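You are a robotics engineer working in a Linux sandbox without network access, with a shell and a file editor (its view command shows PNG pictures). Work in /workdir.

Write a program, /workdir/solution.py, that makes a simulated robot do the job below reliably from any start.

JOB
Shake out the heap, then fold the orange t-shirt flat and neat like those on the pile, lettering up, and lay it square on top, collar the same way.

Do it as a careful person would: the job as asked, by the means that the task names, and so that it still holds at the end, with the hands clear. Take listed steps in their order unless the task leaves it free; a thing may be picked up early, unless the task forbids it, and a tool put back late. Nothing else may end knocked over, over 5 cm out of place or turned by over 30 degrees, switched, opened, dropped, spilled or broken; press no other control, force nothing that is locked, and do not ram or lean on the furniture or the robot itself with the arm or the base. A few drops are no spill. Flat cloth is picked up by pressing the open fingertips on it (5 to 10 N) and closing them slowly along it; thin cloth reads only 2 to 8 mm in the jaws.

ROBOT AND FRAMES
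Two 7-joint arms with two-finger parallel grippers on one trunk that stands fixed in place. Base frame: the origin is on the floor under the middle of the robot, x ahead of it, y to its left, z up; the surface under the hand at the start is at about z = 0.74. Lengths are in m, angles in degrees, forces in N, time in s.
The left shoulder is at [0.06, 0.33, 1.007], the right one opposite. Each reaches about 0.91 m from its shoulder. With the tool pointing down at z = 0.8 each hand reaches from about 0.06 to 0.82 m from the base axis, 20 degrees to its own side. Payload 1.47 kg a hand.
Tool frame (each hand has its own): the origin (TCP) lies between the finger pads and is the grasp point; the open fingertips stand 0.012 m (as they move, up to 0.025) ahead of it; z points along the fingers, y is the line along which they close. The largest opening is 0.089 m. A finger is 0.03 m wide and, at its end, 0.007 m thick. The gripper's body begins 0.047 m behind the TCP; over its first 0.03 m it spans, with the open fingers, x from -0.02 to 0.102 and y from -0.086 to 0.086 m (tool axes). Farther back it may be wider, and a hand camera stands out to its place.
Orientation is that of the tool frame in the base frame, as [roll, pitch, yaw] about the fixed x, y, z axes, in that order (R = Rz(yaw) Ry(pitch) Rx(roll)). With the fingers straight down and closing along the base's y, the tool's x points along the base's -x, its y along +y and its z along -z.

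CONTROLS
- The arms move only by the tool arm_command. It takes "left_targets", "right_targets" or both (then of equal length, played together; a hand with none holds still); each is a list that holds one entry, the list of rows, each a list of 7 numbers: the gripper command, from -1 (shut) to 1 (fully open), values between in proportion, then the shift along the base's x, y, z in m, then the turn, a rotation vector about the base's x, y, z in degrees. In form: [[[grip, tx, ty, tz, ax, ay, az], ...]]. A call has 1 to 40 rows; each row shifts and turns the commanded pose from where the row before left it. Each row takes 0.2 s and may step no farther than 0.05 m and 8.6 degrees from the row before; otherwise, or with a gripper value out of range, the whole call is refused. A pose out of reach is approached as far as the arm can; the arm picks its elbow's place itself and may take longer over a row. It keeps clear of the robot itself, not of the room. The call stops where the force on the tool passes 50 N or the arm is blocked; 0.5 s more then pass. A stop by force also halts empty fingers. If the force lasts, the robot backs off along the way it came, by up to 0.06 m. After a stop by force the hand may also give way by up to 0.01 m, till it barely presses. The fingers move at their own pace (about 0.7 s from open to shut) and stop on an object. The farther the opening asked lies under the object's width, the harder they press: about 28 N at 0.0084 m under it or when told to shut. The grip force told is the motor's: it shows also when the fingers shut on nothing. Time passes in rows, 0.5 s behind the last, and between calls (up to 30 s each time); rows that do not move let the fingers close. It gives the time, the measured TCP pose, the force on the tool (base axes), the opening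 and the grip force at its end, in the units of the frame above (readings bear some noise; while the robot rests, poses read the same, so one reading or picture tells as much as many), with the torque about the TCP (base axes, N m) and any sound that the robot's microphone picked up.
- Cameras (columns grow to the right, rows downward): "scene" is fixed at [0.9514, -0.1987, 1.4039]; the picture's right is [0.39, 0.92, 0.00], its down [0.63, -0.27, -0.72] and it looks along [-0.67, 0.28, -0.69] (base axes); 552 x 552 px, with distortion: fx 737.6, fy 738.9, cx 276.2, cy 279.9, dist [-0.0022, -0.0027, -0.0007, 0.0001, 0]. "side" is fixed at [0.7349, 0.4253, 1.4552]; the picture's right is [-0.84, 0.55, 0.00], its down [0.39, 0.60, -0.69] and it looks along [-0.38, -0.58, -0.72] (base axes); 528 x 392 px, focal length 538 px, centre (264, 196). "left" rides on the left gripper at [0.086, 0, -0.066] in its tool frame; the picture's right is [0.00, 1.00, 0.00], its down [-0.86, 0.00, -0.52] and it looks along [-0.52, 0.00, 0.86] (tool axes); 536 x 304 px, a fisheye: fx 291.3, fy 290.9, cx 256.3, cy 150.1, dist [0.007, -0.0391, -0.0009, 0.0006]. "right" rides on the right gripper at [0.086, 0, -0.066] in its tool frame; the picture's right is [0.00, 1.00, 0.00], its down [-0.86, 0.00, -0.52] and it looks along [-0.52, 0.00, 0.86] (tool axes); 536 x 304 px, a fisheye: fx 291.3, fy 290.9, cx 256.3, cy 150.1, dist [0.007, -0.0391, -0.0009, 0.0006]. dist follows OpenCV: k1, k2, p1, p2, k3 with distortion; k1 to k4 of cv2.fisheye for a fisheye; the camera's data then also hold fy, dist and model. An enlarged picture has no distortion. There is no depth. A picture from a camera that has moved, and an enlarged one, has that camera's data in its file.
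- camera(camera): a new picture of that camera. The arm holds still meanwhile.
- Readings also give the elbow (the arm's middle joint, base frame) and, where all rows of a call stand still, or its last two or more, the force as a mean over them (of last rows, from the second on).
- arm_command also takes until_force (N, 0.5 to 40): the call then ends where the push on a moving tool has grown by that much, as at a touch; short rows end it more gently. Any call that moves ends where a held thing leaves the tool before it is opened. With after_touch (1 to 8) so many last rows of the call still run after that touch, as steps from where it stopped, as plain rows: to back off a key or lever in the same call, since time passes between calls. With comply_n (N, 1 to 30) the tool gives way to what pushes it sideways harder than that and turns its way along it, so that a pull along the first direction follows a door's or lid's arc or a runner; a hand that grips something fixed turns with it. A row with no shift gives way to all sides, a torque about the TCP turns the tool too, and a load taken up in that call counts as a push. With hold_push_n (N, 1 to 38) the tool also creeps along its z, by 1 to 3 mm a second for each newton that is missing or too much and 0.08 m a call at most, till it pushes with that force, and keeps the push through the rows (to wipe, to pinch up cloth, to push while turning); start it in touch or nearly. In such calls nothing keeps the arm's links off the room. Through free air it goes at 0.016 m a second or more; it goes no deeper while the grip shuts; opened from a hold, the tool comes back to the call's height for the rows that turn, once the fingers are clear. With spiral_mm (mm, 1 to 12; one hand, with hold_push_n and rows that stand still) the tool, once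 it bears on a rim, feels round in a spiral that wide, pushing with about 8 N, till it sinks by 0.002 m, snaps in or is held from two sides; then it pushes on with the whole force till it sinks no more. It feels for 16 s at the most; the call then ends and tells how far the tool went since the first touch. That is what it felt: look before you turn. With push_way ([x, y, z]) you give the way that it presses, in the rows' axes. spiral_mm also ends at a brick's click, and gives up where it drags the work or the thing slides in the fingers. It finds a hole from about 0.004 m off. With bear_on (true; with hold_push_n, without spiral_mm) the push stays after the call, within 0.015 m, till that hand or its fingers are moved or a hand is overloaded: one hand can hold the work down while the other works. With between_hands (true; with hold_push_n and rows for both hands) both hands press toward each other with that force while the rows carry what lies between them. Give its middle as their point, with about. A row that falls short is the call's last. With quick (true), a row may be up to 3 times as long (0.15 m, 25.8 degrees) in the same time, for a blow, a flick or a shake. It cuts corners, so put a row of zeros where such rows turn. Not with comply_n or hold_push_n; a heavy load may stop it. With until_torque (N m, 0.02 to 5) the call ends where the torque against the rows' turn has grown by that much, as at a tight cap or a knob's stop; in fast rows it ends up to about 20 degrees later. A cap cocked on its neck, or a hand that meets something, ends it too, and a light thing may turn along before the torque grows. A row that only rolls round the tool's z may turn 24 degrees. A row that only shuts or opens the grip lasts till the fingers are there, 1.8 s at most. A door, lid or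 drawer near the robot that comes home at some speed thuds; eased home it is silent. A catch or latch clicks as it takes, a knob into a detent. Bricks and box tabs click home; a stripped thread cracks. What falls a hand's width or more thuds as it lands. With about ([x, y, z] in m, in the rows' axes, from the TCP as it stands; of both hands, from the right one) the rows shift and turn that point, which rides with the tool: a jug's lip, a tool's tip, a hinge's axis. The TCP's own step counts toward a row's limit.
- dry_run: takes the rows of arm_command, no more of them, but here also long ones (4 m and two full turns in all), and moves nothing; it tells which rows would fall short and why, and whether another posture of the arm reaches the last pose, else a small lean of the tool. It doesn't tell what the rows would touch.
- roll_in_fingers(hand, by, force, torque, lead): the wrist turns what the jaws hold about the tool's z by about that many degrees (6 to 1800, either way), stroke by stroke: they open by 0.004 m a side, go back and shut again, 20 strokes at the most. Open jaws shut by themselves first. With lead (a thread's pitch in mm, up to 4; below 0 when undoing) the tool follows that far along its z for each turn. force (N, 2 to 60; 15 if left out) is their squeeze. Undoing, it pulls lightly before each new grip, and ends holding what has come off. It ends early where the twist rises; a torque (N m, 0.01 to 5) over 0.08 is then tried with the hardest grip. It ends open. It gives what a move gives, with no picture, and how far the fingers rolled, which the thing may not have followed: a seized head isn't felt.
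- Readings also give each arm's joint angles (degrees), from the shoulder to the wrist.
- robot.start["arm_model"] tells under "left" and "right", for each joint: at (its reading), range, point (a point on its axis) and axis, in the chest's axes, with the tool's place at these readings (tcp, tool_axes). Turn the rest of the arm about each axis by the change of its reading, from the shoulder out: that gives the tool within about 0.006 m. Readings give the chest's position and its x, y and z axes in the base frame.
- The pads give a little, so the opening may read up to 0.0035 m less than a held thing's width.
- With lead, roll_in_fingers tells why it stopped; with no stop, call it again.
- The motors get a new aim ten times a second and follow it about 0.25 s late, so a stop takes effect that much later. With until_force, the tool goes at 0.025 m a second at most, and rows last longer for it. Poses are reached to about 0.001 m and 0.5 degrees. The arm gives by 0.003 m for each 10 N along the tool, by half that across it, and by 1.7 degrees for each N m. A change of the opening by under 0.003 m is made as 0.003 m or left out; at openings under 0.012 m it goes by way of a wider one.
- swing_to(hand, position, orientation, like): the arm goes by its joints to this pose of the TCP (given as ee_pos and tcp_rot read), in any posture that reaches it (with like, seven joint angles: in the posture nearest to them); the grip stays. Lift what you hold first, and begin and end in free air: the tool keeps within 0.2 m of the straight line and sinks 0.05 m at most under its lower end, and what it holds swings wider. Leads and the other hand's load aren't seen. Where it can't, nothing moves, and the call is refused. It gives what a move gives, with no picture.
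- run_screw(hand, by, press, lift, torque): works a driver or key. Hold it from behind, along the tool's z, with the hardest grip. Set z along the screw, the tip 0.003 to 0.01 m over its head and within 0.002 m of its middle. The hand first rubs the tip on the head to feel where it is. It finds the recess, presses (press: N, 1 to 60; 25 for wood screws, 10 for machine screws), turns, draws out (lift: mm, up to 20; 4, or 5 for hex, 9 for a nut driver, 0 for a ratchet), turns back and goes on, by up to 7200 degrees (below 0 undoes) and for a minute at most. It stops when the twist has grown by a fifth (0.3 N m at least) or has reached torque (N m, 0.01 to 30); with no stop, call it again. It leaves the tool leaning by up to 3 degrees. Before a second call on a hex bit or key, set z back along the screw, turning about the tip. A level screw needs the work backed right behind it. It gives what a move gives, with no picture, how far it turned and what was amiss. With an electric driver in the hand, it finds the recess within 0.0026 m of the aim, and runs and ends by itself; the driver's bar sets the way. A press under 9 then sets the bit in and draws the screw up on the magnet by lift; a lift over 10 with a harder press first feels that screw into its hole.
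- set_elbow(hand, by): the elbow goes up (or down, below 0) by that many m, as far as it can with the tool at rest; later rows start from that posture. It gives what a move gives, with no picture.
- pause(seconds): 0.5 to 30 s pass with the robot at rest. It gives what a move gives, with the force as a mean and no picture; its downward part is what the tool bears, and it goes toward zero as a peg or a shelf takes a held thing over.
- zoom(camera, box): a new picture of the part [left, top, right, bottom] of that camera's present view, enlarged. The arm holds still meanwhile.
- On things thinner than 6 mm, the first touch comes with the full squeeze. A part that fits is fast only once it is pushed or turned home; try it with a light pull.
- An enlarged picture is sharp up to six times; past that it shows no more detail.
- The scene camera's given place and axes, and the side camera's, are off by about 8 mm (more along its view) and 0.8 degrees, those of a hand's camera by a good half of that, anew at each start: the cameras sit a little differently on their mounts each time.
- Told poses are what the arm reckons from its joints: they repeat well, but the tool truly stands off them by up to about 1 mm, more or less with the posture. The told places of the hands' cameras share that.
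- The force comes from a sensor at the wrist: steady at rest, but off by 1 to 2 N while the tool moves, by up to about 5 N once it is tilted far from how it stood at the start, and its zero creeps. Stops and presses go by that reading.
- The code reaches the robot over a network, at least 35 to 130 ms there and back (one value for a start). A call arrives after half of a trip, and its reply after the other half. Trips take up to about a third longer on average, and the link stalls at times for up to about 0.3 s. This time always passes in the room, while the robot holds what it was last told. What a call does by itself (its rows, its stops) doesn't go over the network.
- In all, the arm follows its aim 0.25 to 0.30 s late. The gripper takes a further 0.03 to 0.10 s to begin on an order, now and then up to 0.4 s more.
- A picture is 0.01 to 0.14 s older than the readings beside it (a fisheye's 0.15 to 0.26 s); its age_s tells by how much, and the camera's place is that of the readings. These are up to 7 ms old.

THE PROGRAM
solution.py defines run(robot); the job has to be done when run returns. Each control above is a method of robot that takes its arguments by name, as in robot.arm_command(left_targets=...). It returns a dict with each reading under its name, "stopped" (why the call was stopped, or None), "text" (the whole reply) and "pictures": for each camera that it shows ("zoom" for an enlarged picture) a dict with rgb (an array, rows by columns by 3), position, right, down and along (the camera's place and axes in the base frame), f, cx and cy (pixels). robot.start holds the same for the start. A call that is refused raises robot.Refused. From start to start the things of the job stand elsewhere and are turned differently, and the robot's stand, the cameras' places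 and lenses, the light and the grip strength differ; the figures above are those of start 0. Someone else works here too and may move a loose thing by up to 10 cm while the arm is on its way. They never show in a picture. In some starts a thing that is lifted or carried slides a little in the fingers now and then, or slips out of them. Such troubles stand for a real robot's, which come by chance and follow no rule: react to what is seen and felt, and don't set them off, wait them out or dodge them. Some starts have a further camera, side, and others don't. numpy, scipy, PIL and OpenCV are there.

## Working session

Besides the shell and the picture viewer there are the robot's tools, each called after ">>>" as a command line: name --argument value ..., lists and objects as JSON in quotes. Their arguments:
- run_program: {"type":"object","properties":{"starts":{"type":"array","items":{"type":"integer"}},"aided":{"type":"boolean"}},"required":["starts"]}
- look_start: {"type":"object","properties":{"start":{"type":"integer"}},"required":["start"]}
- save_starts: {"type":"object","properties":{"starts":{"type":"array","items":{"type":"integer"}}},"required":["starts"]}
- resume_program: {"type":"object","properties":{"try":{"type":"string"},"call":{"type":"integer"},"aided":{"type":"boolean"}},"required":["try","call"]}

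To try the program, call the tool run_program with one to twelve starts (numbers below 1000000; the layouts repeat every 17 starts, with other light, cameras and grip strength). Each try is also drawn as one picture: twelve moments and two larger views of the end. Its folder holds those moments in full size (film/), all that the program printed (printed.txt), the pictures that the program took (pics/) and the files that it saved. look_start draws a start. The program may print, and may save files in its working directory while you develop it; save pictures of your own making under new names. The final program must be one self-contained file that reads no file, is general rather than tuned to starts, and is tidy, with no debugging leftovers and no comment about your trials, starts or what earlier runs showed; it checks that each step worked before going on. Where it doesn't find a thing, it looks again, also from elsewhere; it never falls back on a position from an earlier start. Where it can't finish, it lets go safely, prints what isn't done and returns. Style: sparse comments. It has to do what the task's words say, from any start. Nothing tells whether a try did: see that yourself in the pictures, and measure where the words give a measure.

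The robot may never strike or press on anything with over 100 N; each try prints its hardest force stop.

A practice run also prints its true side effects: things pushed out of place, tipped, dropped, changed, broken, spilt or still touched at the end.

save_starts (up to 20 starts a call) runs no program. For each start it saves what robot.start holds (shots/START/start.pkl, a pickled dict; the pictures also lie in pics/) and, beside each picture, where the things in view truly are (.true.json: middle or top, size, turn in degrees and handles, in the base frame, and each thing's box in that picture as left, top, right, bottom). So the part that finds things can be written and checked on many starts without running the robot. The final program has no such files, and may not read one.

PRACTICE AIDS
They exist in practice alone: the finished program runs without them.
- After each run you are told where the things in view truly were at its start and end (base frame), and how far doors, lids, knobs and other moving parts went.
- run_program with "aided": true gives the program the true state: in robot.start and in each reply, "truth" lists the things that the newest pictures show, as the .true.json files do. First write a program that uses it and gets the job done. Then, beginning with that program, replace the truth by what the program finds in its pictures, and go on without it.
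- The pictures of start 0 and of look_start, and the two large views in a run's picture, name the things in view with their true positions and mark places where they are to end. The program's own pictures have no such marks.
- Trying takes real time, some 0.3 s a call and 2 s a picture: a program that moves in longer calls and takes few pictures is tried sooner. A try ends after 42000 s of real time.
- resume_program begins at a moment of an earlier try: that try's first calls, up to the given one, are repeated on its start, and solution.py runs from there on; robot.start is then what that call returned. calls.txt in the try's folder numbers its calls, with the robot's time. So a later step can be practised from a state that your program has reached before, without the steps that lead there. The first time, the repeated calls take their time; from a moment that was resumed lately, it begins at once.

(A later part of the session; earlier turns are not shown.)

>>> run_program --starts '[34,52,36,37,38,39,44,50,40,42,46,49]' --aided true

```text
start 34: the program ran to its end; ended at 268 s after 111 calls; force stops 0; side effects: none; picture: runs/015_start34/film.png
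truly, at the start (base frame, m): orange t-shirt middle [0.559, 0.04, 0.775], its own corners (two of the hem, then the upper outer ends) [[0.64, 0.035, 0.742], [0.564, 0.017, 0.741], [0.542, 0.138, 0.741], [0.62, -0.033, 0.743]], the middle of its top edge [0.468, 0.093, 0.741], 17% lying open; folded orange t-shirt middle [0.516, 0.367, 0.771], turned -92.0 degrees; folded orange t-shirt middle [0.522, 0.367, 0.75], turned -93.0 degrees
truly, at the end (base frame, m): orange t-shirt middle [0.509, 0.361, 0.795], its own corners (two of the hem, then the upper outer ends) [[0.587, 0.4, 0.799], [0.634, 0.279, 0.793], [0.531, 0.403, 0.799], [0.564, 0.324, 0.791]], the middle of its top edge [0.621, 0.35, 0.784], 27% lying open
The shirt lies folded on the pile.

start 52: the program ran to its end; ended at 303 s after 131 calls; force stops 0; side effects: team tee is still touched; picture: runs/015_start52/film.png
truly, at the start (base frame, m): orange t-shirt middle [0.559, 0.04, 0.775], its own corners (two of the hem, then the upper outer ends) [[0.64, 0.035, 0.742], [0.564, 0.017, 0.741], [0.542, 0.138, 0.741], [0.62, -0.033, 0.743]], the middle of its top edge [0.468, 0.093, 0.741], 17% lying open; folded orange t-shirt middle [0.512, 0.411, 0.771], turned -84.0 degrees; folded orange t-shirt middle [0.522, 0.418, 0.75], turned -85.0 degrees
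truly, at the end (base frame, m): orange t-shirt middle [0.675, -0.045, 1.095], its own corners (two of the hem, then the upper outer ends) [[0.652, -0.048, 0.836], [0.703, 0.013, 1.01], [0.677, 0.011, 1.354], [0.639, -0.077, 0.883]], the middle of its top edge [0.68, 0.022, 1.129], 8% lying open

start 36: the program ran to its end; ended at 300 s after 130 calls; force stops 0; side effects: team tee is still touched; picture: runs/015_start36/film.png
truly, at the start (base frame, m): orange t-shirt middle [0.559, 0.04, 0.775], its own corners (two of the hem, then the upper outer ends) [[0.64, 0.035, 0.742], [0.564, 0.017, 0.741], [0.542, 0.138, 0.741], [0.62, -0.033, 0.743]], the middle of its top edge [0.468, 0.093, 0.741], 17% lying open; folded orange t-shirt middle [0.517, 0.414, 0.771], turned -107.0 degrees; folded orange t-shirt middle [0.523, 0.411, 0.75], turned -108.0 degrees
truly, at the end (base frame, m): orange t-shirt middle [0.549, -0.125, 0.793], its own corners (two of the hem, then the upper outer ends) [[0.498, -0.258, 1.021], [0.61, -0.213, 0.761], [0.712, 0.011, 0.742], [0.515, -0.236, 0.747]], the middle of its top edge [0.601, 0.003, 0.742], 26% lying open; folded orange t-shirt middle [0.517, 0.414, 0.771], turned -107.0 degrees; folded orange t-shirt middle [0.523, 0.411, 0.75], turned -108.0 degrees

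start 37: the program ran to its end; ended at 303 s after 133 calls; force stops 0; side effects: team tee is still touched; picture: runs/015_start37/film.png
truly, at the start (base frame, m): orange t-shirt middle [0.559, 0.04, 0.775], its own corners (two of the hem, then the upper outer ends) [[0.64, 0.035, 0.742], [0.564, 0.017, 0.741], [0.542, 0.138, 0.741], [0.62, -0.033, 0.743]], the middle of its top edge [0.468, 0.093, 0.741], 17% lying open; folded orange t-shirt middle [0.522, 0.354, 0.771], turned -85.0 degrees; folded orange t-shirt middle [0.532, 0.36, 0.75], turned -87.0 degrees
truly, at the end (base frame, m): orange t-shirt middle [0.689, -0.047, 1.261], its own corners (two of the hem, then the upper outer ends) [[0.678, 0.01, 1.07], [0.669, -0.075, 1.166], [0.705, -0.087, 1.312], [0.761, -0.079, 1.118]], the middle of its top edge [0.644, -0.081, 1.214], 11% lying open

start 38: the program ran to its end; ended at 233 s after 90 calls; force stops 0; side effects: none; picture: runs/015_start38/film.png
truly, at the start (base frame, m): orange t-shirt middle [0.559, 0.04, 0.775], its own corners (two of the hem, then the upper outer ends) [[0.64, 0.036, 0.742], [0.564, 0.017, 0.741], [0.542, 0.138, 0.741], [0.62, -0.033, 0.743]], the middle of its top edge [0.468, 0.093, 0.741], 17% lying open; folded orange t-shirt middle [0.494, 0.378, 0.771], turned -68.0 degrees; folded orange t-shirt middle [0.5, 0.383, 0.75], turned -69.0 degrees
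truly, at the end (base frame, m): orange t-shirt middle [0.489, 0.377, 0.794], its own corners (two of the hem, then the upper outer ends) [[0.558, 0.473, 0.802], [0.633, 0.324, 0.779], [0.514, 0.43, 0.796], [0.558, 0.37, 0.795]], the middle of its top edge [0.6, 0.42, 0.784], 28% lying open
The shirt lies folded on the pile.

start 39: the program ran to its end; ended at 307 s after 128 calls; force stops 0; side effects: team tee is still touched; picture: runs/015_start39/film.png
truly, at the start (base frame, m): orange t-shirt middle [0.559, 0.04, 0.775], its own corners (two of the hem, then the upper outer ends) [[0.64, 0.036, 0.742], [0.564, 0.017, 0.741], [0.542, 0.138, 0.741], [0.62, -0.033, 0.743]], the middle of its top edge [0.468, 0.093, 0.741], 17% lying open; folded orange t-shirt middle [0.504, 0.374, 0.771], turned -71.0 degrees; folded orange t-shirt middle [0.511, 0.382, 0.75], turned -73.0 degrees
truly, at the end (base frame, m): orange t-shirt middle [0.556, -0.151, 0.784], its own corners (two of the hem, then the upper outer ends) [[0.478, -0.153, 0.746], [0.5, -0.238, 1.019], [0.597, -0.096, 0.777], [0.557, 0.048, 0.757]], the middle of its top edge [0.691, -0.072, 0.756], 27% lying open; folded orange t-shirt middle [0.504, 0.374, 0.771], turned -71.0 degrees; folded orange t-shirt middle [0.511, 0.382, 0.75], turned -73.0 degrees

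start 44: the program ran to its end; ended at 302 s after 130 calls; force stops 0; side effects: none; picture: runs/015_start44/film.png
truly, at the start (base frame, m): orange t-shirt middle [0.559, 0.04, 0.775], its own corners (two of the hem, then the upper outer ends) [[0.64, 0.035, 0.742], [0.564, 0.017, 0.741], [0.542, 0.138, 0.741], [0.62, -0.033, 0.743]], the middle of its top edge [0.468, 0.093, 0.741], 17% lying open; folded orange t-shirt middle [0.53, 0.368, 0.771], turned -96.0 degrees
truly, at the end (base frame, m): orange t-shirt middle [0.665, 0.004, 0.75], its own corners (two of the hem, then the upper outer ends) [[0.76, -0.259, 0.749], [0.597, -0.21, 0.742], [0.545, 0.17, 0.741], [0.545, 0.007, 0.741]], the middle of its top edge [0.716, 0.216, 0.748], 45% lying open

start 50: the program ran to its end; ended at 195 s after 81 calls; force stops 0; side effects: none; picture: runs/015_start50/film.png
truly, at the start (base frame, m): orange t-shirt middle [0.558, 0.062, 0.777], its own corners (two of the hem, then the upper outer ends) [[0.546, 0.13, 0.742], [0.576, 0.085, 0.742], [0.568, -0.048, 0.741], [0.495, 0.076, 0.745]], the middle of its top edge [0.551, 0.028, 0.798], 17% lying open; folded orange t-shirt middle [0.464, 0.328, 0.771], turned -98.0 degrees; folded orange t-shirt middle [0.47, 0.322, 0.75], turned -100.0 degrees
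truly, at the end (base frame, m): orange t-shirt middle [0.454, 0.328, 0.795], its own corners (two of the hem, then the upper outer ends) [[0.564, 0.374, 0.801], [0.553, 0.253, 0.792], [0.534, 0.323, 0.804], [0.503, 0.325, 0.788]], the middle of its top edge [0.568, 0.316, 0.783], 28% lying open
The shirt lies folded on the pile.

start 40: the program ran to its end; ended at 301 s after 108 calls; force stops 0; side effects: none; picture: runs/015_start40/film.png
truly, at the start (base frame, m): orange t-shirt middle [0.527, 0.01, 0.775], its own corners (two of the hem, then the upper outer ends) [[0.446, 0.015, 0.742], [0.522, 0.033, 0.741], [0.544, -0.088, 0.741], [0.466, 0.083, 0.743]], the middle of its top edge [0.618, -0.043, 0.741], 17% lying open; folded orange t-shirt middle [0.451, 0.353, 0.771], turned -116.0 degrees; folded orange t-shirt middle [0.457, 0.356, 0.75], turned -117.0 degrees
truly, at the end (base frame, m): orange t-shirt middle [0.443, 0.349, 0.796], its own corners (two of the hem, then the upper outer ends) [[0.548, 0.35, 0.803], [0.519, 0.243, 0.785], [0.512, 0.365, 0.802], [0.472, 0.296, 0.801]], the middle of its top edge [0.538, 0.298, 0.787], 26% lying open

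start 42: the program ran to its end; ended at 305 s after 133 calls; force stops 0; side effects: team tee is still touched; picture: runs/015_start42/film.png
truly, at the start (base frame, m): orange t-shirt middle [0.527, 0.01, 0.775], its own corners (two of the hem, then the upper outer ends) [[0.446, 0.015, 0.742], [0.522, 0.033, 0.741], [0.544, -0.088, 0.741], [0.466, 0.083, 0.743]], the middle of its top edge [0.618, -0.043, 0.741], 17% lying open; folded orange t-shirt middle [0.39, 0.35, 0.771], turned -93.0 degrees; folded orange t-shirt middle [0.396, 0.349, 0.75], turned -95.0 degrees
truly, at the end (base frame, m): orange t-shirt middle [0.664, -0.004, 0.753], its own corners (two of the hem, then the upper outer ends) [[0.51, -0.123, 0.742], [0.747, -0.289, 0.777], [0.473, -0.026, 0.743], [0.686, 0.219, 0.744]], the middle of its top edge [0.674, 0.169, 0.755], 48% lying open; folded orange t-shirt middle [0.39, 0.35, 0.771], turned -93.0 degrees; folded orange t-shirt middle [0.396, 0.349, 0.75], turned -95.0 degrees

start 46: the program ran to its end; ended at 242 s after 91 calls; force stops 0; side effects: none; picture: runs/015_start46/film.png
truly, at the start (base frame, m): orange t-shirt middle [0.559, 0.04, 0.775], its own corners (two of the hem, then the upper outer ends) [[0.64, 0.035, 0.742], [0.564, 0.017, 0.741], [0.542, 0.138, 0.741], [0.62, -0.033, 0.743]], the middle of its top edge [0.468, 0.093, 0.741], 17% lying open; folded orange t-shirt middle [0.456, 0.394, 0.771], turned -95.0 degrees; folded orange t-shirt middle [0.462, 0.391, 0.75], turned -96.0 degrees
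truly, at the end (base frame, m): orange t-shirt middle [0.448, 0.398, 0.793], its own corners (two of the hem, then the upper outer ends) [[0.577, 0.46, 0.781], [0.553, 0.326, 0.788], [0.496, 0.442, 0.797], [0.501, 0.357, 0.798]], the middle of its top edge [0.565, 0.39, 0.783], 27% lying open
The shirt lies folded on the pile.

start 49: the program ran to its end; ended at 304 s after 119 calls; force stops 0; side effects: team tee is still touched; picture: runs/015_start49/film.png
truly, at the start (base frame, m): orange t-shirt middle [0.559, 0.04, 0.775], its own corners (two of the hem, then the upper outer ends) [[0.64, 0.036, 0.742], [0.564, 0.017, 0.741], [0.542, 0.138, 0.741], [0.62, -0.033, 0.743]], the middle of its top edge [0.468, 0.093, 0.741], 17% lying open; folded orange t-shirt middle [0.449, 0.393, 0.771], turned -82.0 degrees; folded orange t-shirt middle [0.458, 0.401, 0.75], turned -84.0 degrees
truly, at the end (base frame, m): orange t-shirt middle [0.557, -0.036, 0.749], its own corners (two of the hem, then the upper outer ends) [[0.624, 0.224, 0.745], [0.472, 0.196, 0.742], [0.611, -0.175, 0.746], [0.479, -0.156, 0.741]], the middle of its top edge [0.567, -0.256, 0.742], 49% lying open; folded orange t-shirt middle [0.449, 0.393, 0.771], turned -82.0 degrees; folded orange t-shirt middle [0.458, 0.401, 0.75], turned -84.0 degrees
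```

```bash
cd /workdir; cat dev/story.py; python dev/story.py 015 34 52 36 37 38 39 44 50 40 42 46 49 2>&1 | cut -c1-260 | head -300
```

```text
"""story.py RUN starts: one line per step"""
import sys,re
for n in sys.argv[2:]:
    print('== s',n); t=0; k=0; out=[]
    for line in open(f'/workdir/runs/{sys.argv[1]}_start{n}/log.txt'):
        line=line.rstrip(); m=re.match(r'\[(\d+) t=(\S+)\]',line)
        if m: k,t=int(m[1]),float(m[2])
        w=line.split()
        if line.startswith('> ') and w[1] in ('pick_up','lay_doubled','spread','fold_side','stack','recover'): out.append(f'{t:.0f}s/c{k}:{w[1]}'+(f'({w[-1]})' if w[1] in('lay_doubled',) else ''))
        elif line.startswith('  = take_lowest'): out.append('L'+w[2])
        elif line.startswith('  = Doubled'): out.append('miss'+re.search(r"'miss': ([\d.]+)",line)[1])
        elif line.startswith('TROUBLE'): out.append('<'+line[11:]+'>')
        elif line.startswith(('  = faults','STACKED','TIME UP','variant','Traceback')): out.append(line.strip())
        elif 'STOP' in line and 'as much as was asked' not in line: out.append(line[:150])
    print('   ',' '.join(out))
== s 34
    17s/c12:pick_up L0.428 L0.584 L0.578 L0.552 104s/c49:lay_doubled(0.569)) miss0.007 118s/c55:pick_up L0.588 153s/c65:lay_doubled(0.541)) miss0.006 166s/c70:spread 197s/c80:fold_side 217s/c87:fold_side 239s/c96:stack = faults [0.679, 0.299, 0.368, 0.175] STA
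== s 52
    15s/c11:pick_up L0.398 L0.59 L0.518 L0.592 91s/c45:lay_doubled(0.526)) miss0.007 104s/c50:pick_up L0.552 132s/c60:lay_doubled(0.537)) miss0.006 145s/c65:spread 174s/c74:fold_side 193s/c82:fold_side 216s/c91:stack = faults [1.623, 0.824, 0.461, 0.14] <stack
== s 36
    16s/c11:pick_up L0.402 L0.6 L0.528 L0.6 91s/c45:lay_doubled(0.555)) miss0.012 104s/c50:pick_up L0.556 142s/c60:lay_doubled(0.496)) miss0.008 154s/c65:spread 183s/c75:fold_side 200s/c82:fold_side 220s/c89:stack = faults [1.767, 0.09, 0.224, 0.07] <stack : t
== s 37
    16s/c12:pick_up L0.404 L0.6 57s/c29:lay_doubled(0.505)) miss0.014 68s/c34:pick_up L0.552 101s/c44:lay_doubled(0.558)) miss0.008 116s/c50:pick_up L0.592 144s/c60:lay_doubled(0.515)) miss0.008 155s/c65:spread 182s/c75:fold_side 199s/c82:fold_side 214s/c89:st
== s 38
    18s/c12:pick_up L0.434 L0.6 64s/c29:lay_doubled(0.564)) miss0.006 77s/c34:pick_up L0.584 114s/c44:lay_doubled(0.564)) miss0.007 127s/c49:spread 159s/c59:fold_side 180s/c66:fold_side 199s/c73:stack = faults [0.668, 0.397, 0.586, 0.142] STACKED None
== s 39
    16s/c12:pick_up L0.44 L0.6 62s/c29:lay_doubled(0.574)) miss0.006 75s/c34:pick_up L0.59 111s/c44:lay_doubled(0.58)) miss0.007 125s/c50:spread 152s/c60:fold_side 174s/c67:fold_side 189s/c74:stack = faults [1.179, 1.124, 0.082, 1.065] <stack : the shirt doesn
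== s 44
    16s/c12:pick_up L0.458 L0.6 66s/c29:lay_doubled(0.587)) miss0.006 78s/c34:pick_up L0.56 112s/c45:lay_doubled(0.53)) miss0.003 124s/c50:spread 156s/c60:fold_side 172s/c67:fold_side 187s/c74:stack = faults [1.255, 0.241, 0.265, 0.018] <stack : the shirt does
== s 50
    17s/c12:pick_up L0.516 L0.6 69s/c29:lay_doubled(0.566)) miss0.005 82s/c34:spread 108s/c44:fold_side <second_fold : the first fold is out of place> 129s/c51:fold_side 148s/c59:fold_side 169s/c67:stack = faults [0.847, 0.379, 0.161, 0.344] STACKED None
== s 40
    16s/c11:pick_up L0.444 L0.544 69s/c28:lay_doubled(0.493)) miss0.019 81s/c33:pick_up L0.58 113s/c43:lay_doubled(0.528)) miss0.011 126s/c48:spread 154s/c57:pick_up L0.6 190s/c67:lay_doubled(0.508)) miss0.01 205s/c73:spread 230s/c83:fold_side 251s/c90:fold_si
== s 42
    16s/c12:pick_up L0.432 L0.6 57s/c29:lay_doubled(0.548)) miss0.009 68s/c34:spread 98s/c44:fold_side 114s/c51:fold_side 129s/c58:stack = faults [1.086, 0.232, 0.413, 0.28] <stack : the shirt doesn't lie neat and square on the pile> STACKED the shirt doesn't 
== s 46
    20s/c12:pick_up L0.444 L0.6 61s/c29:lay_doubled(0.59)) miss0.006 74s/c34:pick_up L0.58 113s/c45:lay_doubled(0.528)) miss0.009 126s/c50:spread 159s/c60:fold_side 181s/c67:fold_side 209s/c76:stack = faults [0.535, 0.956, 0.374, 0.674] STACKED None
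== s 49
    16s/c12:pick_up L0.422 L0.58 59s/c29:lay_doubled(0.562)) miss0.008 72s/c34:pick_up L0.6 L0.562 L0.51 L0.548 173s/c71:lay_doubled(0.509)) miss0.011 186s/c77:spread 216s/c87:fold_side <edge : an edge isn't straight> 237s/c94:fold_side <second_fold : the firs
```

```bash
cd /workdir; python dev/story.py 015 34 52 36 37 38 39 44 50 40 42 46 49 2>&1 | sed "s/the shirt doesn't lie neat and square on the pile/NOTNEAT/g" | fold -w 240; python dev/packets.py 015 4 34 52 36 37 38 39 44 50 40 42 46 49; ls -la --time-style=full-iso runs/015_start*/dump.pkl runs/015_start*/film.png; ls -la --time-style=full-iso /tmp/src_015 | head -3
```

```text
== s 34
    17s/c12:pick_up L0.428 L0.584 L0.578 L0.552 104s/c49:lay_doubled(0.569)) miss0.007 118s/c55:pick_up L0.588 153s/c65:lay_doubled(0.541)) miss0.006 166s/c70:spread 197s/c80:fold_side 217s/c87:fold_side 239s/c96:stack = faults [0.679, 0.29
9, 0.368, 0.175] STACKED None
== s 52
    15s/c11:pick_up L0.398 L0.59 L0.518 L0.592 91s/c45:lay_doubled(0.526)) miss0.007 104s/c50:pick_up L0.552 132s/c60:lay_doubled(0.537)) miss0.006 145s/c65:spread 174s/c74:fold_side 193s/c82:fold_side 216s/c91:stack = faults [1.623, 0.824,
 0.461, 0.14] <stack : NOTNEAT> STACKED NOTNEAT 245s/c103:recover 253s/c113:pick_up L0.44 L0.358 TIME UP
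== s 36
    16s/c11:pick_up L0.402 L0.6 L0.528 L0.6 91s/c45:lay_doubled(0.555)) miss0.012 104s/c50:pick_up L0.556 142s/c60:lay_doubled(0.496)) miss0.008 154s/c65:spread 183s/c75:fold_side 200s/c82:fold_side 220s/c89:stack = faults [1.767, 0.09, 0.2
24, 0.07] <stack : NOTNEAT> STACKED NOTNEAT 248s/c102:recover 256s/c112:pick_up L0.59 TIME UP
== s 37
    16s/c12:pick_up L0.404 L0.6 57s/c29:lay_doubled(0.505)) miss0.014 68s/c34:pick_up L0.552 101s/c44:lay_doubled(0.558)) miss0.008 116s/c50:pick_up L0.592 144s/c60:lay_doubled(0.515)) miss0.008 155s/c65:spread 182s/c75:fold_side 199s/c82:f
old_side 214s/c89:stack = faults [1.365, 0.927, 0.083, 0.722] <stack : NOTNEAT> STACKED NOTNEAT 244s/c101:recover 252s/c111:pick_up <take_lowest : the shirt's lowest point lies under the hand> 267s/c117:recover <take_lowest : the shirt's lo
west point lies under the hand> 279s/c123:recover 287s/c129:pick_up TIME UP
== s 38
    18s/c12:pick_up L0.434 L0.6 64s/c29:lay_doubled(0.564)) miss0.006 77s/c34:pick_up L0.584 114s/c44:lay_doubled(0.564)) miss0.007 127s/c49:spread 159s/c59:fold_side 180s/c66:fold_side 199s/c73:stack = faults [0.668, 0.397, 0.586, 0.142] S
TACKED None
== s 39
    16s/c12:pick_up L0.44 L0.6 62s/c29:lay_doubled(0.574)) miss0.006 75s/c34:pick_up L0.59 111s/c44:lay_doubled(0.58)) miss0.007 125s/c50:spread 152s/c60:fold_side 174s/c67:fold_side 189s/c74:stack = faults [1.179, 1.124, 0.082, 1.065] <sta
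ck : NOTNEAT> STACKED NOTNEAT 220s/c87:recover 229s/c97:pick_up L0.504 L0.592 268s/c114:lay_doubled(0.516)) miss0.006 280s/c119:pick_up L0.584 TIME UP
== s 44
    16s/c12:pick_up L0.458 L0.6 66s/c29:lay_doubled(0.587)) miss0.006 78s/c34:pick_up L0.56 112s/c45:lay_doubled(0.53)) miss0.003 124s/c50:spread 156s/c60:fold_side 172s/c67:fold_side 187s/c74:stack = faults [1.255, 0.241, 0.265, 0.018] <st
ack : NOTNEAT> STACKED NOTNEAT 212s/c86:recover 219s/c96:pick_up L0.576 L0.6 L0.6 290s/c126:lay_doubled(0.511)) TIME UP
== s 50
    17s/c12:pick_up L0.516 L0.6 69s/c29:lay_doubled(0.566)) miss0.005 82s/c34:spread 108s/c44:fold_side <second_fold : the first fold is out of place> 129s/c51:fold_side 148s/c59:fold_side 169s/c67:stack = faults [0.847, 0.379, 0.161, 0.344
] STACKED None
== s 40
    16s/c11:pick_up L0.444 L0.544 69s/c28:lay_doubled(0.493)) miss0.019 81s/c33:pick_up L0.58 113s/c43:lay_doubled(0.528)) miss0.011 126s/c48:spread 154s/c57:pick_up L0.6 190s/c67:lay_doubled(0.508)) miss0.01 205s/c73:spread 230s/c83:fold_s
ide 251s/c90:fold_side 272s/c97:stack = faults [0.68, 0.075, 0.276, 0.992] TIME UP
== s 42
    16s/c12:pick_up L0.432 L0.6 57s/c29:lay_doubled(0.548)) miss0.009 68s/c34:spread 98s/c44:fold_side 114s/c51:fold_side 129s/c58:stack = faults [1.086, 0.232, 0.413, 0.28] <stack : NOTNEAT> STACKED NOTNEAT 156s/c71:recover 165s/c81:pick_u
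p <pinch : a pinch missed the cloth> 186s/c89:recover 193s/c94:pick_up L0.424 L0.544 L0.58 L0.6 297s/c131:lay_doubled(0.524)) TIME UP
== s 46
    20s/c12:pick_up L0.444 L0.6 61s/c29:lay_doubled(0.59)) miss0.006 74s/c34:pick_up L0.58 113s/c45:lay_doubled(0.528)) miss0.009 126s/c50:spread 159s/c60:fold_side 181s/c67:fold_side 209s/c76:stack = faults [0.535, 0.956, 0.374, 0.674] STA
CKED None
== s 49
    16s/c12:pick_up L0.422 L0.58 59s/c29:lay_doubled(0.562)) miss0.008 72s/c34:pick_up L0.6 L0.562 L0.51 L0.548 173s/c71:lay_doubled(0.509)) miss0.011 186s/c77:spread 216s/c87:fold_side <edge : an edge isn't straight> 237s/c94:fold_side <se
cond_fold : the first fold is out of place> 256s/c102:fold_side 273s/c109:fold_side <edge : an edge isn't straight> 300s/c118:pick_up TIME UP
34 corners [[-81, -116], [93, -112], [110, 115], [-99, 100]] neck [ 13. 106.] top 0.82 centre [ 6. -7.] 0.795 0.27
52 corners [[-99, -118], [88, -123], [121, 93], [-108, 104]] neck [ -8. 111.] top 0.818 centre [ 1. -9.] 0.793 0.3
36 corners [[97, -113], [134, 83], [-102, 90], [-92, -114]] neck [  4. 108.] top 0.826 centre [  5. -11.] 0.794 0.29
37 corners [[-94, -115], [92, -127], [122, 101], [-103, 95]] neck [ 18. 109.] top 0.823 centre [  8. -11.] 0.795 0.29
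38 corners [[-98, -111], [88, -109], [112, 103], [-119, 91]] neck [  1. 114.] top 0.818 centre [-1. -5.] 0.794 0.28
39 corners [[-82, -118], [90, -120], [115, 96], [-83, 95]] neck [ 18. 101.] top 0.827 centre [  7. -10.] 0.797 0.27
44 corners [[90, -121], [124, 93], [-89, 100], [-87, -121]] neck [ 13. 105.] top 0.822 centre [ 4. -7.] 0.795 0.27
50 corners [[96, -124], [111, 97], [-100, 103], [-93, -118]] neck [ -3. 105.] top 0.819 centre [  1. -10.] 0.795 0.28
40 corners [[96, -113], [120, 96], [-96, 98], [-87, -116]] neck [ 11. 102.] top 0.823 centre [ 7. -5.] 0.796 0.26
42 corners [[86, -114], [128, 88], [-95, 116], [-86, -110]] neck [ -7. 117.] top 0.823 centre [ 4. -3.] 0.795 0.28
46 corners [[83, -120], [108, 98], [-115, 95], [-87, -122]] neck [ -6. 109.] top 0.815 centre [-3. -8.] 0.793 0.27
-rw-r--r-- 1 agent agent 20509970 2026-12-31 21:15:10.799346614 +0000 runs/015_start34/dump.pkl
-rw-r--r-- 1 agent agent   966365 1970-01-01 00:00:00.000000000 +0000 runs/015_start34/film.png
-rw-r--r-- 1 agent agent 25212094 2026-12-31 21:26:26.203316282 +0000 runs/015_start36/dump.pkl
-rw-r--r-- 1 agent agent   974716 1970-01-01 00:00:00.000000000 +0000 runs/015_start36/film.png
-rw-r--r-- 1 agent agent 26947946 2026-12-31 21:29:45.311307340 +0000 runs/015_start37/dump.pkl
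-rw-r--r-- 1 agent agent   953816 1970-01-01 00:00:00.000000000 +0000 runs/015_start37/film.png
-rw-r--r-- 1 agent agent 18495561 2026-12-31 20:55:05.927400723 +0000 runs/015_start38/dump.pkl
-rw-r--r-- 1 agent agent   980871 1970-01-01 00:00:00.000000000 +0000 runs/015_start38/film.png
-rw-r--r-- 1 agent agent 25585956 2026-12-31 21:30:31.211305279 +0000 runs/015_start39/dump.pkl
-rw-r--r-- 1 agent agent  1012232 1970-01-01 00:00:00.000000000 +0000 runs/015_start39/film.png
-rw-r--r-- 1 agent agent 19354366 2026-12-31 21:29:33.691307862 +0000 runs/015_start40/dump.pkl
-rw-r--r-- 1 agent agent  1044184 1970-01-01 00:00:00.000000000 +0000 runs/015_start40/film.png
-rw-r--r-- 1 agent agent 25220915 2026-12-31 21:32:27.407300061 +0000 runs/015_start42/dump.pkl
-rw-r--r-- 1 agent agent   919339 1970-01-01 00:00:00.000000000 +0000 runs/015_start42/film.png
-rw-r--r-- 1 agent agent 24241392 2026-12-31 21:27:29.419313443 +0000 runs/015_start44/dump.pkl
-rw-r--r-- 1 agent agent  1023766 1970-01-01 00:00:00.000000000 +0000 runs/015_start44/film.png
-rw-r--r-- 1 agent agent 18495784 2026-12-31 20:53:55.283403896 +0000 runs/015_start46/dump.pkl
-rw-r--r-- 1 agent agent   994588 1970-01-01 00:00:00.000000000 +0000 runs/015_start46/film.png
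-rw-r--r-- 1 agent agent 19609374 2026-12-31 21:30:53.647304271 +0000 runs/015_start49/dump.pkl
-rw-r--r-- 1 agent agent  1069172 1970-01-01 00:00:00.000000000 +0000 runs/015_start49/film.png
-rw-r--r-- 1 agent agent 17488885 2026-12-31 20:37:32.015448053 +0000 runs/015_start50/dump.pkl
-rw-r--r-- 1 agent agent  1055375 1970-01-01 00:00:00.000000000 +0000 runs/015_start50/film.png
-rw-r--r-- 1 agent agent 25218199 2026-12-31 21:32:34.907299724 +0000 runs/015_start52/dump.pkl
-rw-r--r-- 1 agent agent   979835 1970-01-01 00:00:00.000000000 +0000 runs/015_start52/film.png
total 92
drwxr-xr-x 2 agent agent  4096 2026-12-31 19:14:27.826290337 +0000 .
drwxrwxrwt 9 root  root   4096 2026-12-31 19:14:27.819671888 +0000 ..
```

View /workdir/v/t.png

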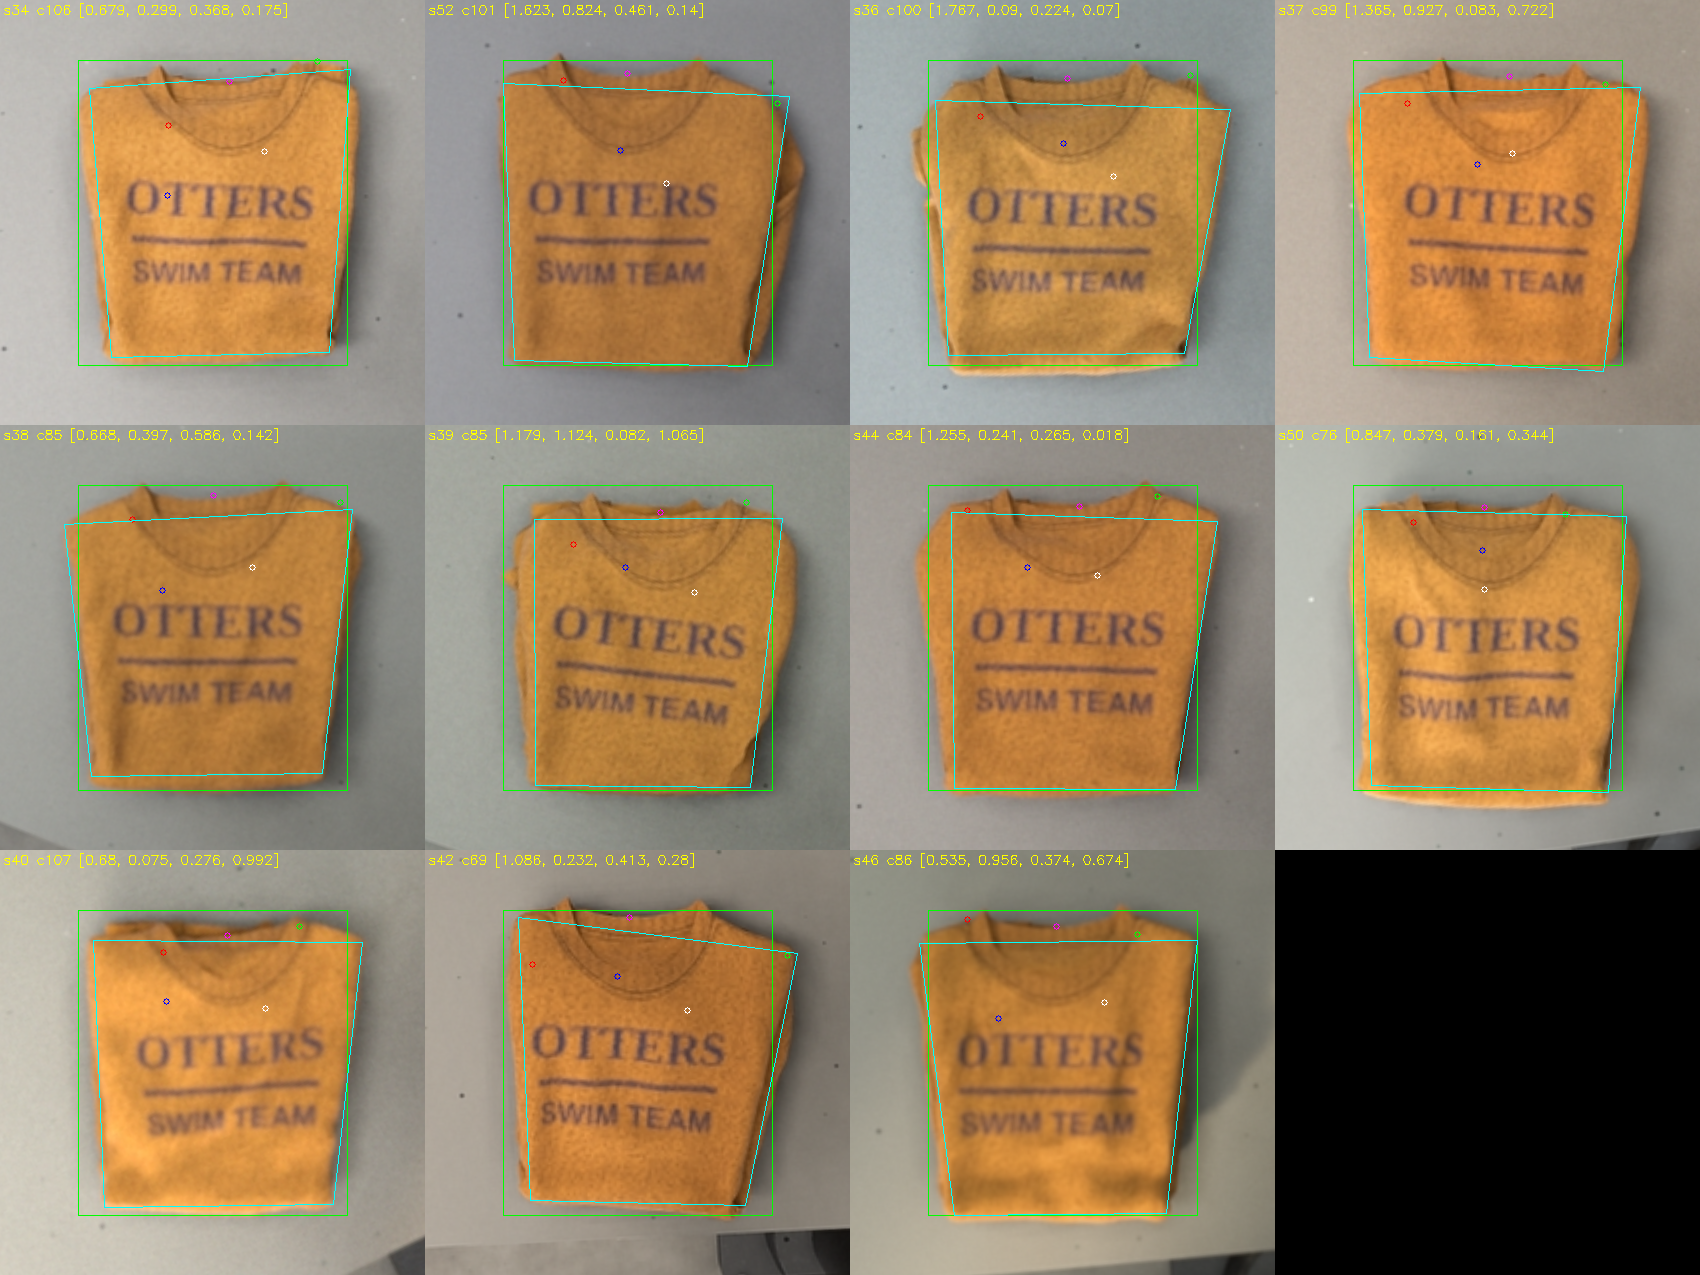

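```bash
cd /workdir; cat dev/states.py; cat /tmp/widths.py; cat dev/stages.py; cat dev/sides.py
```

```text
"""states.py RUN COLS STEP starts: top views taken right after a step"""
import sys; sys.path.insert(0,'/workdir/dev')
from stages import *
ims=[]
for n in sys.argv[4:]:
    calls,dump,pics,log=load(sys.argv[1],n); stage={}; cur=''
    for line in log.splitlines():
        if line.startswith('> ') and line.split()[1] in ('take_lowest','spread','fold_side','stack','lay_doubled','recover','pick_up'): cur=line.split()[1]
        m=re.match(r'\[(\d+) ',line)
        if m: stage[int(m[1])]=cur
    for k,p,t in pics:
        if stage[k] not in sys.argv[3].split(',') or abs(p['position'][1])>0.1: continue
        im,to=top(p,0.744,x=(0.22,0.88),res=float(os.environ.get('R',0.0022)),truth=t,label=f's{n} c{k}')
        P,W=pinches(calls,k)
        for q,w in zip(P,W): cv2.drawMarker(im,to(q),(0,255,255),0,8,1); cv2.putText(im,'%.1f'%(w*1000),to(q),0,0.4,(0,255,255),1)
        ims.append(im)
show(ims,int(sys.argv[2]))
import sys; sys.path.insert(0,'/workdir/dev')
from flats import *
ims=[]
for n in sys.argv[2:]:
    calls,pics,table,pile=scene(sys.argv[1],n)
    print('pile',r([pile.width,pile.length]))
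    for k,p,t in pics:
        if abs(p['position'][1])>0.1: continue
        v=View(p,table,pile)
        if v.area<0.085: continue
        f=tr(Flat,v)
        if isinstance(f,str) or any(f.open.values()): continue
        vs=[0.03,0.1,0.17,0.24,0.3,0.36,0.42]
        E=np.array([[f.frame.local(v.end(f.frame.world([0,x]),s*f.frame.axes[0]))[0] for x in vs] for s in (1,-1)])
        print(f's{n} c{k} widths',r(E[0]-E[1]),'mid',r(E.mean(0)))
        im,to=top(p,0.744,x=(0.36,0.72),y=(-0.33,0.3),res=0.0013,truth=t,label=f's{n} c{k}'); ims.append(im)
show(ims,3)
"""stages.py RUN starts... : top views of all zoom pictures after the first"""
import sys,pickle,os,re
sys.path.insert(0,'/workdir/dev'); sys.path.insert(0,'/workdir')
import numpy as np, cv2
exec(open('/workdir/src/a_arms.py').read()+open('/workdir/src/b_eyes.py').read())
def load(run,n):
    d=f'/workdir/runs/{run}_start{n}'
    calls,dump,start=pickle.load(open(d+'/dump.pkl','rb'))
    log=open(d+'/log.txt').read()
    m=re.findall(r'= offset \[\s*(\S+)\s+(\S+?)\s*\]',log)
    off=np.array([float(x) for x in m[0]]) if m else np.zeros(2)
    pics=[]
    for k,name,kw,p,truth in dump:
        if name=='zoom':
            p=p['zoom']; pics.append((k,{**p,'position':np.array(p['position'])-[*off,0]},truth))
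    return calls,dump,pics,log
def top(pic,z,x=(0.2,0.9),y=(-0.35,0.35),res=0.002,truth=None,label='',grid=False):
    X,Y=np.meshgrid(np.arange(x[1],x[0],-res),np.arange(y[1],y[0],-res),indexing='ij')
    im=lookup(pic,pic['rgb'],np.dstack([X,Y,X*0+z])).copy()
    to=lambda p:(int(round((y[1]-p[1])/res)),int(round((x[1]-p[0])/res)))
    for u in truth or []:
        if u['name']=='orange t-shirt':
            for i,c in enumerate(u['own_corners']): cv2.circle(im,to(c),3,[(255,0,0),(0,255,0),(0,0,255),(255,255,255)][i],1)
    cv2.putText(im,label,(3,14),0,0.45,(255,255,0),1)
    return im,to
def tile(ims,n):
    h=max(i.shape[0] for i in ims); w=max(i.shape[1] for i in ims)
    out=np.zeros((-(-len(ims)//n)*h,n*w,3),np.uint8)
    for k,i in enumerate(ims): out[k//n*h:k//n*h+i.shape[0],k%n*w:k%n*w+i.shape[1]]=i
    return out
def show(ims,n,name='t'): cv2.imwrite(f'/workdir/v/{name}.png',tile(ims,n)[...,::-1])
def pinches(calls,k):
    for name,kw,r in calls[k:]:
        if name=='zoom' and 0: return []
        if 'hold_push_n' in kw: return [r[h+'_ee_pos'] for h in HANDS if h+'_targets' in kw],[r[h+'_width'] for h in HANDS if h+'_targets' in kw]
    return [],[]
if __name__=='__main__':
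    ims=[]
    for n in sys.argv[3:]:
        calls,dump,pics,log=load(sys.argv[1],n)
        for k,p,t in pics[3:]:
            if abs(p['position'][1])>0.1: continue
            tr=[u for u in t or [] if u['name']=='orange t-shirt']
            if tr and tr[0].get('lies_open',1)<0.3: continue
            im,to=top(p,0.744,res=0.0022,truth=t,label=f's{n} c{k}')
            P,W=pinches(calls,k)
            for q,w in zip(P,W): cv2.drawMarker(im,to(q),(0,255,255),0,8,1); cv2.putText(im,'%.1f'%(w*1000),to(q),0,0.4,(0,255,255),1)
            ims.append(im)
    show(ims,int(sys.argv[2]))
"""sides.py RUN starts: crops of scene/side pictures round the pile, at the start and after stacking"""
import sys; sys.path.insert(0,'/workdir/dev')
from packets import *
import vis
ims=[]
for n in sys.argv[2:]:
    calls,dump,pics,log=load(sys.argv[1],n); fr=frame_of(n)
    m=re.search(r'\[(\d+) [^\n]*\nSTACKED',log)
    ks=[int(m[1])-1,int(m[1])] if m else []
    for k,name,kw,p,t in dump:
        if k in ks and name=='camera':
            c=kw['camera']; p=p[c]; u,v=project(p,[*fr.origin,0.78]); H,W=p['rgb'].shape[:2]
            if not (20<u<W-20 and 20<v<H-20): continue
            for img in (vis.load(f'/workdir/runs/{sys.argv[1]}_start{n}/pics/000_{c}')['rgb'],p['rgb']):
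                im=cv2.resize(cv2.getRectSubPix(img,(260,200),(float(u),float(v))),None,fx=1.7,fy=1.7,interpolation=cv2.INTER_CUBIC)
                cv2.putText(im,f's{n} {c}',(3,14),0,0.45,(255,255,0),1); ims.append(im)
show(ims,4)
```

```bash
cd /workdir; python /tmp/widths.py 015 34 52 36 37 38 39 44 50 40 42 46 49; python dev/states.py 015 4 stack 34 52 36 37 38 39 44 50 40 42 46
```

```text
pile [204, 232]
s34 c95 widths [216, 205, 197, 190, 187, 187, 181] mid [-1, -4, -7, -5, -5, -2, -2]
pile [208, 235]
s52 c90 widths [217, 207, 203, 198, 191, 191, 193] mid [0, -3, -3, -3, -2, 0, 4]
pile [211, 236]
s36 c88 widths [222, 213, 203, 196, 191, 189, 187] mid [-4, -3, -2, 2, 1, 3, 5]
pile [209, 232]
s37 c88 widths [213, 207, 201, 196, 197, 197, 197] mid [-1, -1, -2, -2, -1, -1, -2]
pile [209, 232]
s38 c72 widths [223, 207, 197, 190, 183, 187, 193] mid [3, -3, -6, -9, -10, -10, -6]
pile [208, 232]
s39 c73 widths [209, 199, 193, 188, 183, 183, 185] mid [0, -3, -5, -6, -8, -6, -4]
pile [211, 237]
s44 c73 widths [211, 205, 201, 192, 185, 189, 193] mid [1, 0, -2, -4, -3, -1, 2]
pile [212, 236]
s50 c66 widths [215, 205, 199, 198, 193, 193, 193] mid [-1, 0, -2, -1, 3, 5, 4]
pile [208, 231]
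s40 c96 widths [199, 191, 183, 184, 181, 183, 191] mid [-3, -2, -3, -2, -1, -4, -7]
pile [207, 237]
s42 c57 widths [203, 197, 191, 184, 181, 181, 187] mid [-1, 4, 7, 8, 8, 11, 11]
pile [212, 236]
s46 c75 widths [209, 199, 193, 188, 185, 185, 189] mid [-2, -2, -1, -2, -1, 3, 6]
pile [211, 235]
s49 c117 widths [215, 205, 179, 170, 175, 185, 195] mid [1, 2, -5, -5, 2, 9, 13]
```

View /workdir/v/t.png

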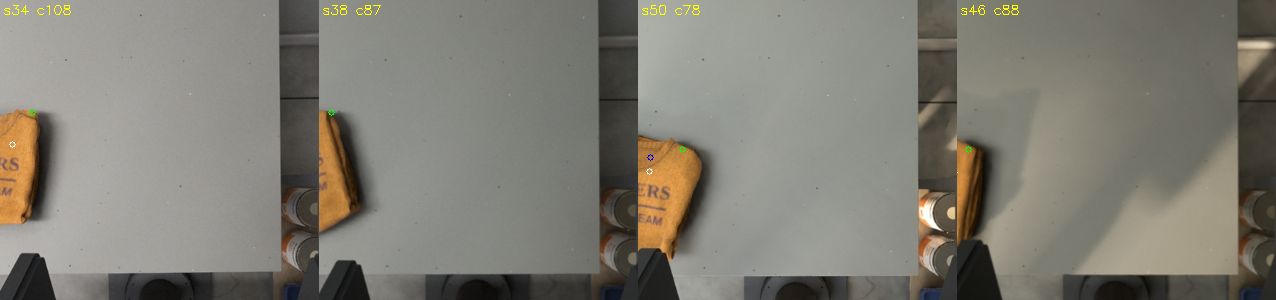

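```bash
cd /workdir; python /tmp/widths.py 015 34 52 36 37 38 39 44 50 40 42 46 49 >/dev/null; awk '/> stack/,/STACKED/' runs/015_start36/log.txt | cut -c1-220
```

```text
> stack ('Frame', [0.547, -0.01], -88.155) ('View', 0.096, 1070)
> find_pile array
[90 t=222.3] arm_command 4 {} 
    l p=[0.44, 0.414, 1.35] w=0.0888 f=[0.0, 0.1, 0.4] q=[47, -30, -33, 82, -23, 94, 6] room 0.119
    r p=[0.64, -0.301, 1.12] w=0.0888 f=[0.1, -0.1, -0.3] q=[37, 37, -65, 56, 34, 103, -13] room 0.042 gap 0.571
[91 t=223.7] swing_to 0 {'hand': 'left'} 
    l p=[0.44, 0.414, 1.35] w=0.0888 f=[0.0, 0.2, 0.3] q=[20, -24, -22, 83, -8, 90, -4] room 0.123
    r p=[0.64, -0.302, 1.12] w=0.0888 f=[0.2, 0.2, -0.3] q=[37, 37, -65, 56, 34, 103, -13] room 0.042 gap 0.548
[92 t=223.7] zoom left [([[0.59, 0.227, 0.742], [0.478, 0.231, 0.742], [0.612, -0.141, 0.749], [0.479, -0.143, 0.744]], [0.56, -0.246, 0.742], 0.52)]
  = Pile {'frame': ('Frame', [0.513, 0.414], -15.255), 'width': 0.21, 'length': 0.237, 'whole': np.True_, 'corners': [[0.361, 0.339], [0.605, 0.272], [0.664, 0.49], [0.421, 0.556]]}
> pinch {'left': [0.599, -0.009], 'right': [0.485, -0.012]} {'left': 1.845, 'right': 1.845}
[93 t=228.0] swing_to 0 {'hand': 'right'} 
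    l p=[0.44, 0.414, 1.35] w=0.0888 f=[-0.2, 0.4, 0.5] q=[21, -24, -22, 83, -8, 90, -4] room 0.123
    r p=[0.486, -0.012, 0.856] w=0.0888 f=[0.7, -0.2, 0.0] q=[120, 55, -79, 129, 67, 31, -2] room 0.037 gap 0.355
[94 t=230.2] arm_command 8 {} 
    l p=[0.6, -0.009, 0.769] w=0.0648 f=[0.3, 0.3, 1.4] q=[32, 46, 0, 84, 0, 50, 34] room 0.121
    r p=[0.485, -0.012, 0.769] w=0.0648 f=[1.1, 0.2, -0.1] q=[111, 58, -63, 126, 81, 22, -9] room 0.036 gap 0.067
[95 t=234.5] arm_command 10 {'hold_push_n': 10} 
    l p=[0.602, -0.01, 0.769] w=0.0076 f=[-0.3, 0.5, 10.1] q=[32, 46, 0, 83, 0, 50, 34] room 0.121
    r p=[0.49, -0.011, 0.772] w=0.0072 f=[0.4, -0.2, 11.9] q=[110, 58, -63, 125, 81, 22, -9] room 0.035 gap 0.063
[96 t=240.1] arm_command 24 {} 
    l p=[0.437, 0.49, 0.821] w=0.0072 f=[1.1, -0.7, 1.6] q=[6, 4, -29, 140, 4, 37, 49] room 0.081
    r p=[0.407, 0.375, 0.824] w=0.0064 f=[1.1, 0.0, 0.3] q=[88, 65, -44, 64, 65, 42, -43] room 0.065 gap 0.080
[97 t=242.7] arm_command 6 {} 
    l p=[0.383, 0.505, 0.929] w=0.0504 f=[0.0, 0.2, 0.1] q=[3, -20, -29, 141, -12, 57, 56] room 0.112
    r p=[0.353, 0.389, 0.934] w=0.0504 f=[0.4, -0.1, -0.8] q=[95, 56, -50, 65, 58, 50, -34] room 0.070 gap 0.079
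[98 t=245.2] arm_command 5 {} 
    l p=[0.384, 0.504, 0.93] w=0.0504 f=[0.0, 0.0, 0.2] q=[3, -20, -29, 141, -12, 57, 56] room 0.112
    r p=[0.639, -0.048, 1.12] w=0.0888 f=[0.4, -0.2, -0.2] q=[58, 44, -70, 53, 46, 94, 8] room 0.032 gap 0.452
[99 t=247.5] arm_command 4 {} 
    l p=[0.44, 0.414, 1.35] w=0.0888 f=[0.0, 0.3, 0.3] q=[26, -25, -25, 83, -11, 91, -2] room 0.123
    r p=[0.64, -0.302, 1.12] w=0.0888 f=[0.2, 0.3, -0.5] q=[38, 40, -71, 55, 39, 105, -16] room 0.040 gap 0.553
[100 t=247.5] zoom left [([[0.61, 0.455, 0.791], [0.592, 0.284, 0.789], [0.57, 0.397, 0.805], [0.533, 0.367, 0.79]], [0.619, 0.379, 0.783], 0.29)]
  = faults [1.767, 0.09, 0.224, 0.07]
TROUBLE in stack : the shirt doesn't lie neat and square on the pile
[101 t=247.5] camera scene [([[0.61, 0.455, 0.791], [0.592, 0.284, 0.789], [0.57, 0.397, 0.805], [0.533, 0.367, 0.79]], [0.619, 0.379, 0.783], 0.29)]
[102 t=247.5] camera side [([[0.61, 0.455, 0.791], [0.592, 0.284, 0.789], [0.57, 0.397, 0.805], [0.533, 0.367, 0.79]], [0.619, 0.379, 0.783], 0.29)]
STACKED the shirt doesn't lie neat and square on the pile
```

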